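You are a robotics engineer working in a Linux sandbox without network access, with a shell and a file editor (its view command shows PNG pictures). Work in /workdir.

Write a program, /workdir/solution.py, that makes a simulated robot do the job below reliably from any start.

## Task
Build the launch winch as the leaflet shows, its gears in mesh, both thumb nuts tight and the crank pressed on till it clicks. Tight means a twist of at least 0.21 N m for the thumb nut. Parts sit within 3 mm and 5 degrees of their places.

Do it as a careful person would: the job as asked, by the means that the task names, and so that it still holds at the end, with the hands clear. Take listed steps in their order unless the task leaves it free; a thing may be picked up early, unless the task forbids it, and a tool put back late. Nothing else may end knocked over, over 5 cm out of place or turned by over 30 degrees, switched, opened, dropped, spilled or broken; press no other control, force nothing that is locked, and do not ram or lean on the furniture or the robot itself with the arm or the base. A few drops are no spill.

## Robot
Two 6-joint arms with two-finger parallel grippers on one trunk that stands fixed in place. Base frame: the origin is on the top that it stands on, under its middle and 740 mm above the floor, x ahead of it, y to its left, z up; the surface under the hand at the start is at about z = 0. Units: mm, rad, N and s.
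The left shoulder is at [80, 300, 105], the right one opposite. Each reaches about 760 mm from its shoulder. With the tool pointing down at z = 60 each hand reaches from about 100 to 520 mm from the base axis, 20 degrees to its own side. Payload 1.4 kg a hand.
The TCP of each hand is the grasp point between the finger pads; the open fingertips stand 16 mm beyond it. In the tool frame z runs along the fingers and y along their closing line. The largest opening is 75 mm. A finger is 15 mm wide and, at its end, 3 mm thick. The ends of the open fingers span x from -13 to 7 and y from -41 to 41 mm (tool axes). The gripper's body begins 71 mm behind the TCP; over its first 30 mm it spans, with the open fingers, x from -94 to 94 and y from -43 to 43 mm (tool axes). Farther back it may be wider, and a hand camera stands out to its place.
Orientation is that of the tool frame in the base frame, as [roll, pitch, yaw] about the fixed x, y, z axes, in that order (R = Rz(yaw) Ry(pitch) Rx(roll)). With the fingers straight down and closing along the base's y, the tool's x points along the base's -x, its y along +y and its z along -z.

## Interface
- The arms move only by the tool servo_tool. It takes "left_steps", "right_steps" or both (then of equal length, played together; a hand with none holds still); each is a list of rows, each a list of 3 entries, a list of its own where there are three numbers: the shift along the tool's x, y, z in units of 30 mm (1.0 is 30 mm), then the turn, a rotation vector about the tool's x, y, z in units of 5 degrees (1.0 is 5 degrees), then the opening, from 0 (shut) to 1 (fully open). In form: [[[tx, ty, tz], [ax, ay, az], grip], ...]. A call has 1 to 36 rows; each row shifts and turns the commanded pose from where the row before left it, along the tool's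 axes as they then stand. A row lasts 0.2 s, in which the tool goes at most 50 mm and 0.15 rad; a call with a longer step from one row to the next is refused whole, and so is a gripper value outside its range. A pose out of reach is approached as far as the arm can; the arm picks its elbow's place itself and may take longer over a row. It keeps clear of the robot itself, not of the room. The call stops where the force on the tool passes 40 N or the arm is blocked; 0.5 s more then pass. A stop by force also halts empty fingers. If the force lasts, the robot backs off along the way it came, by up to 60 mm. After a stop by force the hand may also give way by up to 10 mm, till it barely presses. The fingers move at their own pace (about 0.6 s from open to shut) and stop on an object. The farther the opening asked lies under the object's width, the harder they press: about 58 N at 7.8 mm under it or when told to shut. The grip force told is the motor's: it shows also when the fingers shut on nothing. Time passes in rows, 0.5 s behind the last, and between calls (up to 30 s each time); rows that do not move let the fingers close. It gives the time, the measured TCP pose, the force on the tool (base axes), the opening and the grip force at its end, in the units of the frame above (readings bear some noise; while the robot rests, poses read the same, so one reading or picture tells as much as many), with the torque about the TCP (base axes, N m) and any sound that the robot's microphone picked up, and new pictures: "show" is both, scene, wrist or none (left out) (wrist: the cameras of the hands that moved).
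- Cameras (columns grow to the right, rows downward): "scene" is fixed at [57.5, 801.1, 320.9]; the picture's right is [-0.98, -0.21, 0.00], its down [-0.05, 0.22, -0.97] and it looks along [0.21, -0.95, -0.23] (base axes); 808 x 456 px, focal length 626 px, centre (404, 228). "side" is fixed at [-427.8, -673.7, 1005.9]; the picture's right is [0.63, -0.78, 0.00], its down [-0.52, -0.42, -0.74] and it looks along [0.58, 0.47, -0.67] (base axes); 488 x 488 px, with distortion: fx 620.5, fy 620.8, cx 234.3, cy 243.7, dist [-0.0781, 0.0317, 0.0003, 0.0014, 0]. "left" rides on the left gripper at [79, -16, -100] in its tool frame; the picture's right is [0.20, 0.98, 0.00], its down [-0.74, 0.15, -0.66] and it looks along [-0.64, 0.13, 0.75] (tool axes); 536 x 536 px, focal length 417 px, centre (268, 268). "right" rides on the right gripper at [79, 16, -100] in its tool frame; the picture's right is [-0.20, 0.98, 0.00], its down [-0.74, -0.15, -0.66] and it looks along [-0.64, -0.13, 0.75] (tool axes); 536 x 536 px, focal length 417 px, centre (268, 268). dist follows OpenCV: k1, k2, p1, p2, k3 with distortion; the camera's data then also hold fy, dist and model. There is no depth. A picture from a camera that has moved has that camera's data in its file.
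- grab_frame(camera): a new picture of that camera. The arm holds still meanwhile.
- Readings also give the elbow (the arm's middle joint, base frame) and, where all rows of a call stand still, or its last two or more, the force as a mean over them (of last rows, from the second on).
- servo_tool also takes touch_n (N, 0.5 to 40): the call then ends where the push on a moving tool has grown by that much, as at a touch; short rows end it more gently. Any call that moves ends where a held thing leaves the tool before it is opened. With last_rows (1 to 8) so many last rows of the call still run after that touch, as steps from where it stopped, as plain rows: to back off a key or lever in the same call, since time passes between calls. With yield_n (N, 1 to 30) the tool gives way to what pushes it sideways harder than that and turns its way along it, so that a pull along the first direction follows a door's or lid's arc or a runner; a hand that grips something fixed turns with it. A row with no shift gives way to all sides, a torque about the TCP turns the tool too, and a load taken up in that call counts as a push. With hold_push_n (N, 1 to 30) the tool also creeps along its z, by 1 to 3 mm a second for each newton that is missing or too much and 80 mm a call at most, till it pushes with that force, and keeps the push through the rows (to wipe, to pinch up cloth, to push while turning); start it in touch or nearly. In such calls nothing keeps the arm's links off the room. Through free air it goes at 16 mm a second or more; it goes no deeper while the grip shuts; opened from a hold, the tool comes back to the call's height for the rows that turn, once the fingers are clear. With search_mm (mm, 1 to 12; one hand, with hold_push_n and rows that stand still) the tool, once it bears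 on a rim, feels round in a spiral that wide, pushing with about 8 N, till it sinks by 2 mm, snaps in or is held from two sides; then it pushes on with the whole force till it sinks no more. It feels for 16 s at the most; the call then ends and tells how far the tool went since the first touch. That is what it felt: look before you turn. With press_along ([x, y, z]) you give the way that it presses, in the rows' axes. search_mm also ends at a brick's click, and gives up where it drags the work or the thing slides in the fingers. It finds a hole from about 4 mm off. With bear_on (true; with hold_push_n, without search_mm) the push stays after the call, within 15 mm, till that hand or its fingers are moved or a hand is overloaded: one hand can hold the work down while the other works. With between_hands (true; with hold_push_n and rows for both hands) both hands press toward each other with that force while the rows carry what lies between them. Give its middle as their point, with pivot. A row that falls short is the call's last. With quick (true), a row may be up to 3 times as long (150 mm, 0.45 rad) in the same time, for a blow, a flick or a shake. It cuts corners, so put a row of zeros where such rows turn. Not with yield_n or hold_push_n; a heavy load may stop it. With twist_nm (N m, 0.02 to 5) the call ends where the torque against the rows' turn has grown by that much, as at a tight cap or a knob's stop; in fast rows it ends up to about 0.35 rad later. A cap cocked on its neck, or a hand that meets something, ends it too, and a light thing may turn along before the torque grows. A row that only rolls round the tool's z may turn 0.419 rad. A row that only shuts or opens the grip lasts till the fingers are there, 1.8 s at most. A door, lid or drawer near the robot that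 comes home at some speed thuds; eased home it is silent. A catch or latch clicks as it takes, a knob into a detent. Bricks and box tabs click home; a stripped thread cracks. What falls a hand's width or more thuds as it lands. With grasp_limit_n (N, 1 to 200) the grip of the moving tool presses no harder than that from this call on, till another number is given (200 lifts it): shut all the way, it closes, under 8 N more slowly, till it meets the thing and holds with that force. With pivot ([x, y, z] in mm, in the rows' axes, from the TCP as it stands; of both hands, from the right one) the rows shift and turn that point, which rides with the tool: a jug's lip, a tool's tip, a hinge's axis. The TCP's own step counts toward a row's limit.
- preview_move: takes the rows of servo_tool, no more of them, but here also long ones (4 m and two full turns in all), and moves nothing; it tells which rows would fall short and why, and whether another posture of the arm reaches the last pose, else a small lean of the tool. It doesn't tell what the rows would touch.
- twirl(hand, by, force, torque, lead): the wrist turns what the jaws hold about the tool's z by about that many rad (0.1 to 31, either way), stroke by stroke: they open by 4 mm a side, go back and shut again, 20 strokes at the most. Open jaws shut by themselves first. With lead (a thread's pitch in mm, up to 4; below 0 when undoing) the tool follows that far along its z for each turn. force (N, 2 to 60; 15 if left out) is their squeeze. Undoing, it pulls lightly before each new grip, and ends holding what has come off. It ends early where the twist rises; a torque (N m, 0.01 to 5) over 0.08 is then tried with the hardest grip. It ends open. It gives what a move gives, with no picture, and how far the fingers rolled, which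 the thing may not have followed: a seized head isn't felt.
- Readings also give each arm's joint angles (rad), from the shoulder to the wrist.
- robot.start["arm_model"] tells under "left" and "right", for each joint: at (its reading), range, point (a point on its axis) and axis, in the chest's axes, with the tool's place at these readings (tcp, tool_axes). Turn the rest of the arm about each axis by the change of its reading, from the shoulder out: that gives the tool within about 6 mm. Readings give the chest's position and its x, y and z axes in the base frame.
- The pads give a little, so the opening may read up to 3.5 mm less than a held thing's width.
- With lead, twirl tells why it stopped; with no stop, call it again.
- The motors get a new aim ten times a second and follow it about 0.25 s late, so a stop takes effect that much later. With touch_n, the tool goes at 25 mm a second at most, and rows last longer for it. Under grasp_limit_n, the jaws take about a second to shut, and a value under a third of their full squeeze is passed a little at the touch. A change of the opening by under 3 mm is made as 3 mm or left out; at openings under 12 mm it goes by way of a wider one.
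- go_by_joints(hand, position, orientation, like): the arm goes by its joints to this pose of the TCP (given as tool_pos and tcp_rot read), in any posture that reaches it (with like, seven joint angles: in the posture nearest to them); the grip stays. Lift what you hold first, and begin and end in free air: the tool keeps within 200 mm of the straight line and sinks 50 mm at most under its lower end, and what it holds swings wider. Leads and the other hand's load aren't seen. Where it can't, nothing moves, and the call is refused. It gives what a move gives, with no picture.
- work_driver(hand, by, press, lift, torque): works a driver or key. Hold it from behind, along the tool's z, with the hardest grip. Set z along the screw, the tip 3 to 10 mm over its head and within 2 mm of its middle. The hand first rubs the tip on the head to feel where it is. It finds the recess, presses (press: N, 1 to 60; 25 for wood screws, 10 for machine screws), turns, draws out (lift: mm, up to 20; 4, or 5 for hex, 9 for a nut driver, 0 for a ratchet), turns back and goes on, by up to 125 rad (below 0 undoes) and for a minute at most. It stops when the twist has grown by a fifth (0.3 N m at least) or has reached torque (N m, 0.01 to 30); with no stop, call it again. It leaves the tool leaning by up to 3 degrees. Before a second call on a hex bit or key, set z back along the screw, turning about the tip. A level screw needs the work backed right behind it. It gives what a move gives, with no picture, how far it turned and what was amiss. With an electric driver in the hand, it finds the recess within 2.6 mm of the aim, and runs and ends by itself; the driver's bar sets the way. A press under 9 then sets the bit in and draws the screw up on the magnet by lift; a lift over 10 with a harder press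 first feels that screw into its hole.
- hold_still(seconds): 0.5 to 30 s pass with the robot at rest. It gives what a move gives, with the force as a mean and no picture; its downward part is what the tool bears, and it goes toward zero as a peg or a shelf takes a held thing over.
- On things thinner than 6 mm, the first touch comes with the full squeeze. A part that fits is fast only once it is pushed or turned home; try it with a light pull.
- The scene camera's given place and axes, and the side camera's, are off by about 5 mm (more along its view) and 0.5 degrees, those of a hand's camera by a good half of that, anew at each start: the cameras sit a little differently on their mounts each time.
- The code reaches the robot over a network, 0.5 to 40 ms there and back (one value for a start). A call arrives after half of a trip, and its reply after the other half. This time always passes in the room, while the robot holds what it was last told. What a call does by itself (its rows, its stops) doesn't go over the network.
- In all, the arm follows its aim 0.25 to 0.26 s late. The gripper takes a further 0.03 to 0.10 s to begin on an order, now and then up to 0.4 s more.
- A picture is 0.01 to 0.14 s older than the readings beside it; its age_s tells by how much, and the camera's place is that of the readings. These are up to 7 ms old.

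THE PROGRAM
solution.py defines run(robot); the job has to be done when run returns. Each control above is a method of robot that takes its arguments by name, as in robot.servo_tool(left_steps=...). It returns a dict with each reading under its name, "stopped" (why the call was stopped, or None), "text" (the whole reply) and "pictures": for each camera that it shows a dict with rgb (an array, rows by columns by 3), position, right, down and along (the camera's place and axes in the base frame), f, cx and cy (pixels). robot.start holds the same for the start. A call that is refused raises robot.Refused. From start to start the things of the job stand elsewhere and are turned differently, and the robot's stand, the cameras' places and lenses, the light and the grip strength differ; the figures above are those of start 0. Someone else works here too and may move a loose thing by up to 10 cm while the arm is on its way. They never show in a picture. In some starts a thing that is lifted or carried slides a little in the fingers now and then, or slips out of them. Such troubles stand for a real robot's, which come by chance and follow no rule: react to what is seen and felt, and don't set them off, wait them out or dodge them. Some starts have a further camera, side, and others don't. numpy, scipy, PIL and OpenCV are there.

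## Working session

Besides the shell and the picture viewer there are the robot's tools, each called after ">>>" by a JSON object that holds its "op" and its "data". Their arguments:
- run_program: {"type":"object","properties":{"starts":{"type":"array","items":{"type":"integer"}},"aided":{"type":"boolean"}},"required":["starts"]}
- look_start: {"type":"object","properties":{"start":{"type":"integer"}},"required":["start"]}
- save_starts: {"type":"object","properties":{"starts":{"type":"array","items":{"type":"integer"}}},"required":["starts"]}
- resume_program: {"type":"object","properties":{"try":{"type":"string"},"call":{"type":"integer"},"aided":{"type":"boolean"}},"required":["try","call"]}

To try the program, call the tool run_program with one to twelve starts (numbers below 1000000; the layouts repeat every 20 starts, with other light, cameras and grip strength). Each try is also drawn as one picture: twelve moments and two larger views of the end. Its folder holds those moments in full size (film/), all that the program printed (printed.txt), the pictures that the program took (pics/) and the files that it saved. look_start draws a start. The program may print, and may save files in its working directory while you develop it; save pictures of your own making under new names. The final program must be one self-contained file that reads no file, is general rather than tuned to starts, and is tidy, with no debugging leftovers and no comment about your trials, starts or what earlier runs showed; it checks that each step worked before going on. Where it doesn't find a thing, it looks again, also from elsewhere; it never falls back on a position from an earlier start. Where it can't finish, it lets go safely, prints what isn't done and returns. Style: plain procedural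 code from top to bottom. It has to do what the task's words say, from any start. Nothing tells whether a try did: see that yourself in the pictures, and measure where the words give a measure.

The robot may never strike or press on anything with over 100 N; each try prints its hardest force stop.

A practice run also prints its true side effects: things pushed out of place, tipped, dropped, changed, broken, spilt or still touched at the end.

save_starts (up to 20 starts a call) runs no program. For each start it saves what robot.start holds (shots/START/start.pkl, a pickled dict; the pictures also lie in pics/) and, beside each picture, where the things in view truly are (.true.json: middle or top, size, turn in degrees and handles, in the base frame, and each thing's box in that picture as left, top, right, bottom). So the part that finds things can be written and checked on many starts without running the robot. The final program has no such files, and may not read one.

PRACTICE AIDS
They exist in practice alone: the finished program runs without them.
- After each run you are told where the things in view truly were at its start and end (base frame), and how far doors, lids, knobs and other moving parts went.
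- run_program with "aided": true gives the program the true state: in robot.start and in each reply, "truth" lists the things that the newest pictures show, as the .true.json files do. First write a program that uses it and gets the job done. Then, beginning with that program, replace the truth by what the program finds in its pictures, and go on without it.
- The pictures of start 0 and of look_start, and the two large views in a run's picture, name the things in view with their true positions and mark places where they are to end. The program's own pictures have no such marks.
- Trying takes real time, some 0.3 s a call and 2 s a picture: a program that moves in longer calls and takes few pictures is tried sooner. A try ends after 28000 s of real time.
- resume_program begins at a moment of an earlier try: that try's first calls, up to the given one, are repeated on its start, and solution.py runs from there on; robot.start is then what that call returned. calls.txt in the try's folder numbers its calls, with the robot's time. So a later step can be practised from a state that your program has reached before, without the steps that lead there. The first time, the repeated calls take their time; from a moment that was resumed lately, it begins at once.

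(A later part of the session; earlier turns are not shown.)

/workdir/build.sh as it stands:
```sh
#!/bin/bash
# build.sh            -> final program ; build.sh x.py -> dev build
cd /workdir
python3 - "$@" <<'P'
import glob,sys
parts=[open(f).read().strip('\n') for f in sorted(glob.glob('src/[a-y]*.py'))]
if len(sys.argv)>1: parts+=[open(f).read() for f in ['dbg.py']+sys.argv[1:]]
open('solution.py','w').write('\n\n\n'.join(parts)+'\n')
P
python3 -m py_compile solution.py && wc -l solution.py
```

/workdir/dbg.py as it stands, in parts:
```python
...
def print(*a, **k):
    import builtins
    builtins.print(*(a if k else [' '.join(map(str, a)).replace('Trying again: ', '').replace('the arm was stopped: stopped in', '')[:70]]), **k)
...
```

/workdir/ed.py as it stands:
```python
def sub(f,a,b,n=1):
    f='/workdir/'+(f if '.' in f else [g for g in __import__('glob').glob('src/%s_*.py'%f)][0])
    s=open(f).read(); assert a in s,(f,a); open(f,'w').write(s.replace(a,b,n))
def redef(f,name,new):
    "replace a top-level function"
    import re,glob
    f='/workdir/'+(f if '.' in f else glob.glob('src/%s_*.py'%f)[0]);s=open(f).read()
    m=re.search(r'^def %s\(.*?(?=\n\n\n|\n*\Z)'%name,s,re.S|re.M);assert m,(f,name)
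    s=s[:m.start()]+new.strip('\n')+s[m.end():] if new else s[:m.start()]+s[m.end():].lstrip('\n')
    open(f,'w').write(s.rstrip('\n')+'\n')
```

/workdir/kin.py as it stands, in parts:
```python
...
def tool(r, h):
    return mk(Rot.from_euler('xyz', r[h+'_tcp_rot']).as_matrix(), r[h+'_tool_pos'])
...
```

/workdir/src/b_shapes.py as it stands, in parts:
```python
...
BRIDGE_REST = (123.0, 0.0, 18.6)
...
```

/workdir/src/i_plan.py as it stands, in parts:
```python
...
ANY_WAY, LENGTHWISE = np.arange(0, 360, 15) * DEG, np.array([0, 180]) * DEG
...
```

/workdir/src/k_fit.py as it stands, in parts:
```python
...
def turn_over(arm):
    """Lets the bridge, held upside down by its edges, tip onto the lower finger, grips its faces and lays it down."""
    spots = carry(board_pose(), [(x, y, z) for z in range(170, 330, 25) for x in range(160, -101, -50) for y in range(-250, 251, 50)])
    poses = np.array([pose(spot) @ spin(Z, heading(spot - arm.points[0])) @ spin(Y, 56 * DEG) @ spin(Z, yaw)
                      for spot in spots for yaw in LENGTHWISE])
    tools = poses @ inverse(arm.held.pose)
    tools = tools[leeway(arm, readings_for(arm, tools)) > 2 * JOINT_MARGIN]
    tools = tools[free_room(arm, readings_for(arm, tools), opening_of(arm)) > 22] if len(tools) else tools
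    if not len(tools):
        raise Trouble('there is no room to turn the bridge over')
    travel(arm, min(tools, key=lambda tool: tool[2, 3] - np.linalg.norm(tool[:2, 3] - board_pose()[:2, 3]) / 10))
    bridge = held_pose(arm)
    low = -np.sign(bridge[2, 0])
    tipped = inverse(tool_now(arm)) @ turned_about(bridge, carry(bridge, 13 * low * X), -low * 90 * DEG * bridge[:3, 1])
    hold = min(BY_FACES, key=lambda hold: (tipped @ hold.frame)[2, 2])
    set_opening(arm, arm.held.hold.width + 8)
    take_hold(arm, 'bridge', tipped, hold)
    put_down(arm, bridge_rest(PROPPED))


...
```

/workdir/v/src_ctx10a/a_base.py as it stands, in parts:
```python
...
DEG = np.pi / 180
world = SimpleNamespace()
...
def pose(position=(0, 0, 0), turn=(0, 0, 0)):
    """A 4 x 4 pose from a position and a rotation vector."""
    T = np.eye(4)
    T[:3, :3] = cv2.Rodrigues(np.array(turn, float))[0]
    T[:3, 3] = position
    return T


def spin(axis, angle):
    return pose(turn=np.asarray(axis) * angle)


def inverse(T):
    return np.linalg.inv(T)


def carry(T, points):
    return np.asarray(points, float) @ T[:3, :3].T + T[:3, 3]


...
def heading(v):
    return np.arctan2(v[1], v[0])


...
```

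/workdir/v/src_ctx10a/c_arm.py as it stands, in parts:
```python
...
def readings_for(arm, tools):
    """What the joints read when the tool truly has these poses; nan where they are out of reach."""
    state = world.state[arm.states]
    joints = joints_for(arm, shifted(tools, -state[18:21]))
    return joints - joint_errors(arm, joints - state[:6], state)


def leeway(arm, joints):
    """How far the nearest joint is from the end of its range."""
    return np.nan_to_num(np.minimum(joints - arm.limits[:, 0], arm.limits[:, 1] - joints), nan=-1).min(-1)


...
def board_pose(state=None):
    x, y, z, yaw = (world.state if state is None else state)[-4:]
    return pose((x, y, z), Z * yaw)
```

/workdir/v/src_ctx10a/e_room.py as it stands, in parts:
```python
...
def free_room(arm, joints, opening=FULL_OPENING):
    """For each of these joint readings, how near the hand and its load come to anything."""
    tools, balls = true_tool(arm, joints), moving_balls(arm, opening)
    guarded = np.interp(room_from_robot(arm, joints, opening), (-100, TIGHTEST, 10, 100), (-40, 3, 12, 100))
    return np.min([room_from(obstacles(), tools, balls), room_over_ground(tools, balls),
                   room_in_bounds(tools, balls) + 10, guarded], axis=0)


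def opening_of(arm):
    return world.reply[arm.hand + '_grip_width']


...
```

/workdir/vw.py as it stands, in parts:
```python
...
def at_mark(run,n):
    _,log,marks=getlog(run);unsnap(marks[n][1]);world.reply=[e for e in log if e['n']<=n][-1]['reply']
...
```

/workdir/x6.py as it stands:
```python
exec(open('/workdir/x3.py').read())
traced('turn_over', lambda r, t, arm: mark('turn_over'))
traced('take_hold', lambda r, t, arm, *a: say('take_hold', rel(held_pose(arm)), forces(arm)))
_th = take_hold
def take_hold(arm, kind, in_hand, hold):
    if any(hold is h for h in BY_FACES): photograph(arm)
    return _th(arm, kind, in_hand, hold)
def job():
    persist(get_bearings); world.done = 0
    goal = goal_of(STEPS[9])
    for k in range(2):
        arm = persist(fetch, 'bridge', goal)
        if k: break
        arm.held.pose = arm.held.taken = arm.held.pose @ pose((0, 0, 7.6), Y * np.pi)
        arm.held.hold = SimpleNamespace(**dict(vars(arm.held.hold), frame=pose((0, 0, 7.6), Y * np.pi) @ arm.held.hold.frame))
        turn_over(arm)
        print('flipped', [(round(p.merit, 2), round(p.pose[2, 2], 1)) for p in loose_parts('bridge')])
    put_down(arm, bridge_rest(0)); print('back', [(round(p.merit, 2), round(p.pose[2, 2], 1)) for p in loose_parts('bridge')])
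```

```bash
cd /workdir; export OMP_NUM_THREADS=1; tail -22 runs/024_start17/trace.txt | cut -c1-160; python3 - <<'P'
from vw import *
at_mark('024_start17',23);arm=[a for a in world.arms.values() if a.held][0]
print(arm.hand,np.round(arm.limits/DEG));arm.held.pose=arm.held.pose @ pose((0, 0, 7.6), Y * np.pi)
for roll in (56,62,68):
    spots = carry(board_pose(), [(x, y, z) for z in range(170, 430, 25) for x in range(160, -101, -50) for y in range(-250, 251, 50)])
    poses = np.array([pose(spot) @ spin(Z, heading(spot - arm.points[0])) @ spin(Y, roll * DEG) @ spin(Z, yaw) for spot in spots for yaw in LENGTHWISE])
    tools = poses @ inverse(arm.held.pose);J=readings_for(arm,tools);ok=leeway(arm,J)>0.1;print(roll,ok.sum())
    if ok.any():
        fr=free_room(arm,J[ok],26);print(np.round(np.c_[tools[ok][:,:3,3],fr,J[ok]/DEG])[np.argsort(-fr)[:3]])
P
```

```text
#19   feel 4 9  err [0.04 0.11 0.51] 0.2deg  F[0.5 0.2 0.7] w40.0
#20   opening 0 F[-1.7 -0.2  1.9] w25.2
#20 take_hold [123.7 1.1 19.3 | -0.1 -0.3 yaw 0.3] F[-1.7 -0.2  1.9] w25.2
#21 look r pic 9 reg slip [-0.1   0.3   0.02] held 0.92 [122.9 -0.0 17.8 | -0.1 -0.3 yaw 0.3] inhand [-0.19 -1.34 -0.29  0.   -0.05 -0.12] 1.3s
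#22   glide err [ 1.96 -0.62 -4.3 ] 0.1deg [124.8 -0.7 31.5 | -0.1 -0.3 yaw 0.2] F[ 1.1  0.2 -2.4] w25.2
#23   glide err [0.12 1.51 0.2 ] 0.2deg [125.0 0.9 53.7 | -0.0 -0.3 yaw 0.4] F[-0.3  0.1 -1.7] w25.2
#23 MARK pick_up clock 55
#23   ! turn_over there is no room to turn the bridge over
#23 Traceback (most recent call last):
  File "solution.py", line 2820, in run
    job()
    ~~~^^
  File "solution.py", line 2841, in job
    turn_over(arm)
    ~~~~~~~~~^^^^^
  File "solution.py", line 2787, in g
    try: r = f(*a, **k)
             ~^^^^^^^^^
  File "solution.py", line 2421, in turn_over
    raise Trouble('there is no room to turn the bridge over')
<run_path>.Trouble: there is no room to turn the bridge over

right [[-148.  173.]
 [ -88.  118.]
 [   2.  175.]
 [ -88.   88.]
 [   2.  178.]
 [-118.  118.]]
56 355
[[ 196.   88.  392.   30.   67.   -8.  138.  -73.   96.   94.]
 [ 398. -404.  417.   30.  -12.  -25.  143.  -61.   88.  -91.]
 [ 146.   87.  392.   30.   73.  -11.  141.  -72.   96.   94.]]
62 497
[[ 398. -404.  318.   30.  -11.  -18.  159.  -78.   88.  -91.]
 [ 398. -405.  317.   30.  -23.  -18.  159.  -78.   95.   94.]
 [ 397. -355.  318.   30.   -3.  -22.  161.  -76.   89.  -91.]]
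68 614
[[ 398. -404.  268.   30.  -11.  -14.  165.  -81.   89.  -91.]
 [ 398. -405.  268.   30.  -23.  -14.  165.  -82.   94.   94.]
 [ 397. -355.  268.   30.   -3.  -18.  167.  -80.   89.  -91.]]
```

```bash
cd /workdir; python3 - <<'P'
from ed import *
sub('k','range(170, 330, 25)','range(250, 420, 20)')
sub('k','spin(Y, 56 * DEG)','spin(Y, 62 * DEG)')
sub('k','opening_of(arm)) > 22]','opening_of(arm)) > 15]')
sub('k','tool[2, 3] - np.linalg.norm(tool[:2, 3] - board_pose()[:2, 3]) / 10','tool[2, 3] + np.linalg.norm(tool[:2, 3] - carry(board_pose(), BRIDGE_REST)[:2]) / 8')
P
./build.sh x6.py
```

```text
2844 solution.py
```

>>> {"op": "run_program", "data": {"starts": [17,6], "aided": true}}

```text
start 17: the program ran to its end; ended at 65 s after 27 calls; force stops 0; side effects: wi bridge is still touched; picture: runs/025_start17/film.png
truly, at the start (base frame, mm): steel axle middle [175.0, 90.0, 44.0], turned -90.0 degrees; steel axle middle [175.0, 54.0, 44.0], turned -90.0 degrees; steel axle middle [175.0, 18.0, 44.0], turned -90.0 degrees; pinion shaft middle [59.0, 94.0, 42.0], turned 69.0 degrees; short spacer middle [170.0, -391.0, 14.0], turned -106.0 degrees; tall spacer middle [226.0, -439.0, 18.0], turned 86.0 degrees; double gear middle [294.0, -427.0, 32.0], turned -7.0 degrees; double gear middle [254.0, 122.0, 27.0], turned 20.0 degrees; drum gear middle [394.0, -330.0, 23.0], turned -87.0 degrees; bridge plate middle [358.0, -160.0, 23.0], turned -90.0 degrees; thumb nut middle [264.0, 36.0, 16.0], turned -54.0 degrees; thumb nut middle [399.0, -443.0, 16.0], turned 149.0 degrees; winch crank middle [323.0, 43.0, 19.0], turned 169.0 degrees; winch leaflet middle [545.0, -186.0, 133.0], turned -92.0 degrees; duster middle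 [231.0, 364.0, 18.0], its own corners [[325.0, 416.0, 5.0], [322.0, 329.0, 10.0], [140.0, 357.0, 1.0], [193.0, 450.0, 1.0]], 25% lying open; winch board middle [270.0, -160.0, 11.0], turned -90.0 degrees
truly, at the end (base frame, mm): steel axle middle [175.0, 90.0, 44.0], turned -90.0 degrees; steel axle middle [175.0, 54.0, 44.0], turned -90.0 degrees; steel axle middle [175.0, 18.0, 44.0], turned -90.0 degrees; pinion shaft middle [59.0, 94.0, 42.0], turned 69.0 degrees; short spacer middle [170.0, -391.0, 14.0], turned -106.0 degrees; tall spacer middle [226.0, -439.0, 18.0], turned 86.0 degrees; double gear middle [294.0, -427.0, 32.0], turned -7.0 degrees; double gear middle [254.0, 122.0, 27.0], turned 20.0 degrees; drum gear middle [394.0, -330.0, 23.0], turned -87.0 degrees; bridge plate middle [300.0, -178.0, 285.0], turned 119.0 degrees; thumb nut middle [264.0, 36.0, 16.0], turned -54.0 degrees; thumb nut middle [399.0, -443.0, 16.0], turned 149.0 degrees; winch crank middle [323.0, 43.0, 19.0], turned 169.0 degrees; duster middle [231.0, 364.0, 18.0], its own corners [[325.0, 416.0, 5.0], [322.0, 329.0, 10.0], [140.0, 357.0, 1.0], [193.0, 450.0, 1.0]], 25% lying open; winch leaflet middle [545.0, -186.0, 133.0], turned -92.0 degrees; winch frame middle [235.0, -160.0, 51.0], turned -90.0 degrees
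2832, in take_hold
    return _th(arm, kind, in_hand, hold)
  File "so
real 44 cpu 11 MB 217 calls 27 clock 66

start 6: the program ran to its end; ended at 1300 s after 398 calls; force stops 0; side effects: none; picture: runs/025_start6/film.png
truly, at the start (base frame, mm): steel axle middle [225.0, 390.0, 44.0], turned -90.0 degrees; steel axle middle [225.0, 354.0, 44.0], turned -90.0 degrees; steel axle middle [225.0, 318.0, 44.0], turned -90.0 degrees; pinion shaft middle [117.0, 484.0, 42.0], turned -140.0 degrees; short spacer middle [215.0, -38.0, 14.0], turned -90.0 degrees; tall spacer middle [228.0, -74.0, 18.0], turned -19.0 degrees; double gear middle [383.0, -144.0, 32.0], turned 28.0 degrees; double gear middle [379.0, 410.0, 27.0], turned 103.0 degrees; drum gear middle [300.0, -40.0, 23.0], turned -80.0 degrees; bridge plate middle [408.0, 140.0, 23.0], turned -90.0 degrees; thumb nut middle [356.0, 169.0, 16.0], turned -66.0 degrees; thumb nut middle [290.0, -187.0, 12.0], turned 11.0 degrees; winch crank middle [434.0, 313.0, 19.0], turned 123.0 degrees; teal t-shirt middle [293.0, -361.0, 32.0], its own corners (two of the hem, then the upper outer ends) [[214.0, -365.0, 1.0], [286.0, -357.0, 1.0], [342.0, -459.0, 1.0], [238.0, -284.0, 1.0]], the middle of its top edge [377.0, -383.0, 5.0], 21% lying open; winch board middle [320.0, 140.0, 11.0], turned -90.0 degrees; winch frame middle [285.0, 140.0, 51.0], turned -90.0 degrees
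truly, at the end (base frame, mm): steel axle middle [225.0, 390.0, 44.0], turned -90.0 degrees; steel axle middle [225.0, 354.0, 44.0], turned -90.0 degrees; steel axle middle [225.0, 318.0, 44.0], turned -90.0 degrees; pinion shaft middle [117.0, 484.0, 42.0], turned -140.0 degrees; short spacer middle [215.0, -38.0, 14.0], turned -90.0 degrees; tall spacer middle [228.0, -74.0, 18.0], turned -19.0 degrees; double gear middle [383.0, -144.0, 32.0], turned 28.0 degrees; double gear middle [379.0, 410.0, 27.0], turned 103.0 degrees; drum gear middle [300.0, -40.0, 23.0], turned -80.0 degrees; bridge plate middle [422.0, -150.0, 18.0], turned 106.0 degrees; thumb nut middle [356.0, 169.0, 16.0], turned -66.0 degrees; thumb nut middle [290.0, -187.0, 12.0], turned 11.0 degrees; winch crank middle [434.0, 313.0, 19.0], turned 123.0 degrees; winch frame middle [285.0, 140.0, 51.0], turned -90.0 degrees; winch board middle [320.0, 140.0, 11.0], turned -90.0 degrees; duster middle [281.0, 664.0, 18.0], its own corners [[375.0, 716.0, 5.0], [372.0, 629.0, 10.0], [190.0, 657.0, 1.0], [243.0, 750.0, 1.0]], 25% lying open
flipped [(np.float64(0.68), np.float64(1.0))]
the bridge is not where it was.
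the bridge is not in the fingers.
no bridge is to be found.
there is no free way.
no bridge is to be found.
ABORT.
ABORT.
ecent call last):
  File "solution.py", line 2820, in run
    job()
  
real 1064 cpu 487 MB 231 calls 398 clock 1300
```

```bash
cd /workdir && ls && wc -l src/*.py && cat build.sh && cat x6.py && ./tf 025_start17 20 20; ./tf 025_start6 20 60
```

```text
__pycache__
bench.py
build.sh
cal.py
cal2.py
cal3.py
cal4.py
cal5.py
cal6.py
dbg.py
dev.py
e1.py
e2.py
e3.py
e4.py
e5.py
e6.py
ed.py
exp1.py
exp2.py
kin.py
mock.py
mont.py
pics
r.py
runs
shots
solution.py
src
start0
t1.py
t10.py
t11.py
t12.py
t13.py
t14.py
t15.py
t16.py
t17.py
t18.py
t19.py
t2.py
t20.py
t21.py
t22.py
t23.py
t24.py
t25.py
t26.py
t27.py
t28.py
t29.py
t3.py
t30.py
t31.py
t32.py
t33.py
t34.py
t35.py
t36.py
t37.py
t38.py
t39.py
t4.py
t40.py
t41.py
t42.py
t43.py
t44.py
t45.py
t46.py
t47.py
t48.py
t49.py
t5.py
t50.py
t51.py
t52.py
t53.py
t54.py
t55.py
t56.py
t57.py
t58.py
t59.py
t6.py
t7.py
t8.py
t9.py
tf
tr
trace.txt
v
vw.py
x1.py
x2.py
x3.py
x4.py
x5.py
x6.py
x7.py
x8.py
   101 src/a_base.py
   171 src/b_shapes.py
   118 src/c_arm.py
   285 src/d_vision.py
   327 src/e_room.py
    50 src/f_find.py
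   543 src/g_parts.py
   169 src/h_search.py
   263 src/i_plan.py
   236 src/j_hands.py
   169 src/k_fit.py
   103 src/l_fasten.py
   199 src/m_job.py
  2734 total
#!/bin/bash
# build.sh            -> final program ; build.sh x.py -> dev build
cd /workdir
python3 - "$@" <<'P'
import glob,sys
parts=[open(f).read().strip('\n') for f in sorted(glob.glob('src/[a-y]*.py'))]
if len(sys.argv)>1: parts+=[open(f).read() for f in ['dbg.py']+sys.argv[1:]]
open('solution.py','w').write('\n\n\n'.join(parts)+'\n')
P
python3 -m py_compile solution.py && wc -l solution.py
exec(open('/workdir/x3.py').read())
traced('turn_over', lambda r, t, arm: mark('turn_over'))
traced('take_hold', lambda r, t, arm, *a: say('take_hold', rel(held_pose(arm)), forces(arm)))
_th = take_hold
def take_hold(arm, kind, in_hand, hold):
    if any(hold is h for h in BY_FACES): photograph(arm)
    return _th(arm, kind, in_hand, hold)
def job():
    persist(get_bearings); world.done = 0
    goal = goal_of(STEPS[9])
    for k in range(2):
        arm = persist(fetch, 'bridge', goal)
        if k: break
        arm.held.pose = arm.held.taken = arm.held.pose @ pose((0, 0, 7.6), Y * np.pi)
        arm.held.hold = SimpleNamespace(**dict(vars(arm.held.hold), frame=pose((0, 0, 7.6), Y * np.pi) @ arm.held.hold.frame))
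        turn_over(arm)
        print('flipped', [(round(p.merit, 2), round(p.pose[2, 2], 1)) for p in loose_parts('bridge')])
    put_down(arm, bridge_rest(0)); print('back', [(round(p.merit, 2), round(p.pose[2, 2], 1)) for p in loose_parts('bridge')])
#20 take_hold [123.8 1.1 19.2 | -0.1 -0.3 yaw 0.3] F[-1.9 -0.2  0.4] w25.2
#21 look r pic 9 reg held 0.95 [123.3 1.3 17.9 | -0.0 -0.3 yaw 0.2] inhand [-0.19  0.01  0.21  0.03  0.01 -0.12]
#23 MARK pick_up clock 55
#23 route high [ 67. 130. 130. 308. 308. 308.]
#27   ! take_hold the bridge is not in the fingers
#27   ! turn_over the bridge is not in the fingers
#27 Traceback (most recent call last):
#21 take_hold [123.7 0.2 19.0 | 0.0 0.2 yaw -0.1] F[-1.3  0.7  0. ] w25.2
#22 look l pic 9 reg held 0.89 [124.5 -1.0 18.4 | -0.0 0.1 yaw -0.2] inhand [ 0.32 -1.08  0.43  0.23 -0.01 -0.22]
#24 MARK pick_up clock 47
#24 route high [ 66.  66.  66. 308. 308. 308.]
#28 take_hold [53.0 2.4 297.5 | -23.0 12.8 yaw -29.6] F[ 0.8 -1.3 -0.7] w6.4
#28 route high [305. 305. 305.  48.  48.  48.]
#30 look l pic 11 NOREG held 0.56 [138.8 -1.7 48.0 | 50.7 0.6 yaw 6.2] inhand [ 0.  0.  0.  0. -0. -0.]
#30 route low [56. 76. 76. 61.]
#32 look l pic 12 NOREG held 0.73 [124.6 2.7 51.0 | 52.8 0.7 yaw 3.1] inhand [-0.86 -0.75 -0.11 -0.11 -0.03  0.47]
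#32 MARK bring clock 61
#38 look l pic 13 reg tool [103.4 0.4 61.7 | 36.3 -12.6 yaw 81.9]
#38 MARK put_down clock 70
#38 MARK turn_over clock 70
#38 locate bridge 0.68 d158 [115.6 -4.9 18.2 | 0.1 0.0 yaw -179.8]
#38 plan bridge [115.6 -4.9 18.2 | 0.1 0.0 yaw -179.8] left cost 3.6 lean 8
#41 look l pic 14 reg tool [114.5 -4.3 70.1 | -0.6 8.9 yaw -89.8]
#41   ! pick_up the bridge is not where it was
#45 MARK recovered clock 90
#48 look l pic 15 reg tool [26.4 -50.6 143.6 | 0.2 -0.0 yaw -148.9]
#48 locate bridge 0.92 d286 [115.1 3.9 26.2 | -0.1 0.0 yaw -179.8]
#48 plan bridge [115.1 3.9 26.2 | -0.1 0.0 yaw -179.8] None
#50 look l pic 16 reg tool [96.8 -20.3 84.5 | 1.6 2.9 yaw -121.0]
#50 locate bridge 0.90 d195 [115.3 4.7 25.8 | 0.0 0.2 yaw -179.7]
#50 plan bridge [115.3 4.7 25.8 | 0.0 0.2 yaw -179.7] None
#50 plan bridge [115.3 4.7 25.8 | 0.0 0.2 yaw -179.7] left cost 7.6 lean -36
#50 relay ('left', '7.6', '[123.0 0.0 25.1 | 0.0 0.0 yaw 180.0]')
#53 look l pic 17 reg tool [115.5 9.8 66.9 | 0.2 -35.2 yaw -89.5]
#53 plan bridge [115.0 4.5 26.4 | -1.6 0.2 yaw -179.7] left cost 7.1 lean -36
#59 take_hold [114.6 4.4 26.2 | -1.6 0.2 yaw -180.0] F[-1.2  0.1 -0.1] w25.5
#60 look l pic 18 reg held 0.80 [115.0 3.7 26.3 | -1.6 0.1 yaw 180.0] inhand [-0.06 -0.41  0.63  0.1   0.07 -0.02]
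#62 MARK pick_up clock 119
#62 route low [ 66. 111. 111. 248.]
#66   ! take_hold the bridge is not in the fingers
#66   ! turn_over the bridge is not in the fingers
#67 MARK recovered clock 128
#70 look l pic 20 reg tool [118.4 -131.5 135.3 | 14.9 -13.1 yaw 36.0]
#72 look l pic 21 reg tool [130.0 -191.4 80.7 | -7.1 -30.1 yaw 73.5]
#74 look l pic 22 reg tool [113.5 -130.5 137.7 | 13.5 -12.5 yaw 69.8]
#76 look l pic 23 reg tool [127.4 -211.9 82.3 | 1.6 -19.8 yaw 88.7]
#78 look l pic 24 reg tool [54.2 -84.7 172.9 | 9.6 -9.7 yaw -115.7]
#80 look l pic 25 reg tool [35.6 158.7 212.6 | 16.3 0.5 yaw -74.5]
#82 look l pic 26 reg tool [-171.9 -199.5 177.2 | 1.3 -14.7 yaw -156.8]
#84 look l pic 27 reg tool [-96.6 -67.6 209.8 | 8.0 -13.3 yaw -134.8]
#86 look l pic 28 reg tool [23.1 250.6 209.9 | 14.4 5.4 yaw -89.7]
#88 look l pic 29 reg tool [15.0 71.6 212.1 | 14.3 -5.5 yaw -96.2]
#90 look l pic 30 reg tool [-1.2 -225.2 137.5 | 9.1 -16.8 yaw 16.5]
#93 look r pic 31 NOREG tool [119.2 -317.7 176.3 | 13.8 4.9 yaw 95.5]
#95 look r pic 32 NOREG tool [129.7 -284.1 79.4 | 15.0 -26.5 yaw 118.2]
#97 look r pic 33 reg tool [-146.2 1.7 134.2 | 4.0 18.4 yaw -29.6]
#99 look r pic 34 reg tool [-62.5 -152.1 142.4 | -0.0 0.3 yaw -14.9]
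#101 look r pic 35 reg tool [112.5 -149.6 142.3 | 14.2 13.2 yaw -36.0]
#104 look l pic 36 reg tool [125.1 281.0 178.3 | 14.5 4.1 yaw 164.6]
#106 look l pic 37 reg tool [31.3 375.3 142.7 | -0.2 0.5 yaw -36.7]
#109 look l pic 38 reg tool [-159.9 -204.2 176.4 | 2.2 -14.5 yaw 29.3]
#111 look l pic 39 reg tool [117.4 -130.2 142.6 | 15.6 -12.8 yaw 102.0]
#113 look l pic 40 reg tool [117.7 -206.9 80.7 | 5.6 -19.5 yaw 104.5]
#116 look r pic 41 reg tool [-146.8 5.0 142.6 | 3.3 19.5 yaw -137.4]
#119 look l pic 42 reg tool [104.8 160.8 146.6 | 0.2 -0.3 yaw -110.8]
#121 look l pic 43 reg tool [17.1 247.0 208.5 | 13.2 5.1 yaw -56.3]
#123 look l pic 44 reg tool [-21.5 324.1 209.9 | 11.6 9.3 yaw -68.9]
```

```bash
cd /workdir && cat src/k_fit.py
```

```text
# ---------------------------------------------------------------- fitting a part

def tool_over(arm, goal, height, aside=(0, 0)):
    """The tool's pose, near its present one, that has the held part this high over its place."""
    seat = goal_pose(goal)
    T = aligned(held_pose(arm), seat[:3, 2])
    if goal.period:
        T = T @ spin(Z, wrapped(offset(T, seat)[5], goal.period))
    T[:3, 3] = seat[:3, 3] + (*aside, height)
    return T @ inverse(arm.held.pose)


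def height_over(arm, goal):
    return held_pose(arm)[2, 3] - goal_pose(goal)[2, 3]


def off_line(arm, goal, aside=(0, 0)):
    """How far the held part's foot is from being in line with its place, in mm; turns count as well."""
    gap = offset(held_pose(arm), tool_over(arm, goal, height_over(arm, goal), aside) @ arm.held.pose)
    lever = 90 if arm.held.kind == 'bridge' else 35
    return max(np.linalg.norm(gap[:3]), lever * np.linalg.norm(gap[3:]))


def bring(arm, goal):
    """Carries the held part to high over its place; again if it has slid in the fingers meanwhile."""
    for _ in range(4):
        taken = arm.held.taken
        cost, tool = best_place(arm, arm.held.pose, arm.held.hold.width, goal, obstacles())
        if not np.isfinite(cost):
            raise Trouble(f'the {arm.held.kind} cannot be set down as it is held')
        travel(arm, shifted(tool, (goal.entry + HOVER) * Z))
        look(arm, about=False)
        if not holding(arm):
            raise Trouble(f'the {arm.held.kind} has left the fingers')
        if arm.held.taken is taken:
            return


def line_up(arm, goal, aside):
    """Comes down in steps to just over where the part engages, correcting by a picture at each."""
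    clearest = 0.0
    for gap, within in ((14, 0), (8, 0), (4.5, 0.7), (3.5, 0.8), (3, 0.9), (2.5, 1.0), (2.5, 1.2), (2.5, 0)):
        if gap > height_over(arm, goal) - goal.entry + 2 and gap > 5:
            continue
        target = tool_over(arm, goal, goal.entry + gap, aside)
        if gap < 5:
            target = between(tool_over_here(arm, goal, goal.entry + gap), target, 0.75)
        if feel(arm, target, 4, 8):
            rise(arm, 8)
        look(arm, about=False)
        clearest = max(clearest, arm.held.found)
        if off_line(arm, goal, aside) < within:
            break
    if clearest < 0.48:
        raise Trouble(f'the {arm.held.kind} is not to be seen in the fingers')


def tool_over_here(arm, goal, height):
    return shifted(tool_now(arm), (height - height_over(arm, goal)) * Z)


def lower(arm, goal, height, pace, push):
    """Lowers the held part straight down to this height over its place; tells whether it met something first."""
    return feel(arm, tool_over_here(arm, goal, height), pace, push)


def engaged(arm, goal):
    """Whether a picture shows the held part some way into its place."""
    look(arm, about=False)
    if off_line(arm, goal) > 8:
        raise Trouble(f'the {arm.held.kind} has swerved')
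    return height_over(arm, goal) < goal.entry - 0.58 * min(6.0, goal.entry)


def engage(arm, goal):
    """Gets the held part into its hole or onto its shaft; if it stays on the rim, again, feeling round and aiming aside.

    Where the rim is felt higher than it was seen, the goal is taken to be that much higher.
    """
    for attempt, aside in enumerate([(0, 0), (0, 0), (1.2, 0), (-0.6, 1.1), (-0.6, -1.1), (0, 0), (0.6, 1.1), (0.6, -1.1), (-1.2, 0)]):
        line_up(arm, goal, aside)
        met = lower(arm, goal, goal.entry - min(6.0, goal.entry) - 1, 1.5, 6)
        if engaged(arm, goal):
            return
        if not met and height_over(arm, goal) < goal.entry - 1.5:
            lower(arm, goal, height_over(arm, goal) - 3.5, 1.5, 4)
            if engaged(arm, goal):
                return
        rim = height_over(arm, goal) - goal.entry
        if attempt % 2 and rim < 4:
            send(arm, [row(arm)] * 2, hold_push_n=8, search_mm=5, press_along=(-tool_now(arm)[2, :3]).tolist())
            if engaged(arm, goal):
                return
        goal.at = shifted(goal.at, np.clip(rim - 1, 0, 3) * Z)
        rise(arm, 11, 6)
        look(arm, about=False)
    raise Trouble(f'the {arm.held.kind} does not go in')


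def wiggle(arm, angle):
    """Turns the held part to and fro about its own axis."""
    part, tool = held_pose(arm), tool_now(arm)
    turns = [turned_about(tool, part[:3, 3], part[:3, 2] * angle * share) for share in (0.5, 1, 0.5, 0, -0.5, -1, -0.5, 0)]
    send(arm, rows_to(arm, turns, 1.0), twist_nm=0.8)


def slide_home(arm, goal):
    """Lowers an engaged part till it sits, working it to and fro where it sticks."""
    for attempt in range(7):
        if height_over(arm, goal) > 13:
            lower(arm, goal, 11, 4, 12)
        lower(arm, goal, -3, 1.5, 7)
        look(arm, about=False)
        lack = tips_lack(arm, tool_over_here(arm, goal, 0)[None], arm.held.hold.width, obstacles())[0]
        near_enough = 5.0 if arm.held.kind == 'crank' else max(1.8 + np.clip(lack - 1, 0, 4), 3.5 * (attempt > 1))
        if height_over(arm, goal) < near_enough:
            rise(arm, 1.5)
            return
        rise(arm, 2)
        wiggle(arm, (1 if arm.held.kind == 'bridge' else 7) * DEG)
    raise Trouble(f'the {arm.held.kind} does not go home')


def put_down(arm, goal):
    """Sets the held part down on a free spot."""
    bring(arm, goal)
    if not lower(arm, goal, 8, 4, 8):
        lower(arm, goal, -6, 1.5, 5)
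    rise(arm, 1)
    part = let_go(arm, 40)
    gone_astray(part.kind, place_of(part))
    look(arm)


def turn_over(arm):
    """Lets the bridge, held upside down by its edges, tip onto the lower finger, grips its faces and lays it down."""
    spots = carry(board_pose(), [(x, y, z) for z in range(250, 420, 20) for x in range(160, -101, -50) for y in range(-250, 251, 50)])
    poses = np.array([pose(spot) @ spin(Z, heading(spot - arm.points[0])) @ spin(Y, 62 * DEG) @ spin(Z, yaw)
                      for spot in spots for yaw in LENGTHWISE])
    tools = poses @ inverse(arm.held.pose)
    tools = tools[leeway(arm, readings_for(arm, tools)) > 2 * JOINT_MARGIN]
    tools = tools[free_room(arm, readings_for(arm, tools), opening_of(arm)) > 15] if len(tools) else tools
    if not len(tools):
        raise Trouble('there is no room to turn the bridge over')
    travel(arm, min(tools, key=lambda tool: tool[2, 3] + np.linalg.norm(tool[:2, 3] - carry(board_pose(), BRIDGE_REST)[:2]) / 8))
    bridge = held_pose(arm)
    low = -np.sign(bridge[2, 0])
    tipped = inverse(tool_now(arm)) @ turned_about(bridge, carry(bridge, 13 * low * X), -low * 90 * DEG * bridge[:3, 1])
    hold = min(BY_FACES, key=lambda hold: (tipped @ hold.frame)[2, 2])
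    set_opening(arm, arm.held.hold.width + 8)
    take_hold(arm, 'bridge', tipped, hold)
    put_down(arm, bridge_rest(PROPPED))


def set_aside(arm):
    """Sets the held part down on the mat, as nearly upright as the grip allows."""
    held = new_part(arm.held.kind, held_pose(arm))
    spots = sorted(free_spots(held), key=lambda spot: np.linalg.norm(spot - place_of(held))
                   + 2 * abs(np.linalg.norm((spot - arm.points[0])[:2]) - 300))
    upright, hanging = aligned(held.pose, Z), aligned(tool_now(arm), -Z) @ arm.held.pose
    if held.kind == 'bridge':
        goals = [bridge_rest(roll) for roll in (0, PROPPED, 180)]
    else:
        goals = [make_goal(resting(held.kind, pose(turn=turn_of(between(upright, hanging, share))), spot), 0, (0,), swings=ANY_WAY)
                 for share in (0, 0.25, 0.5, 0.75, 1) for spot in spots[:24:4]]
    for goal in goals:
        if np.isfinite(best_place(arm, arm.held.pose, arm.held.hold.width, goal, obstacles())[0]):
            return put_down(arm, goal)
    raise Trouble(f'there is no room to set the {held.kind} down')
```

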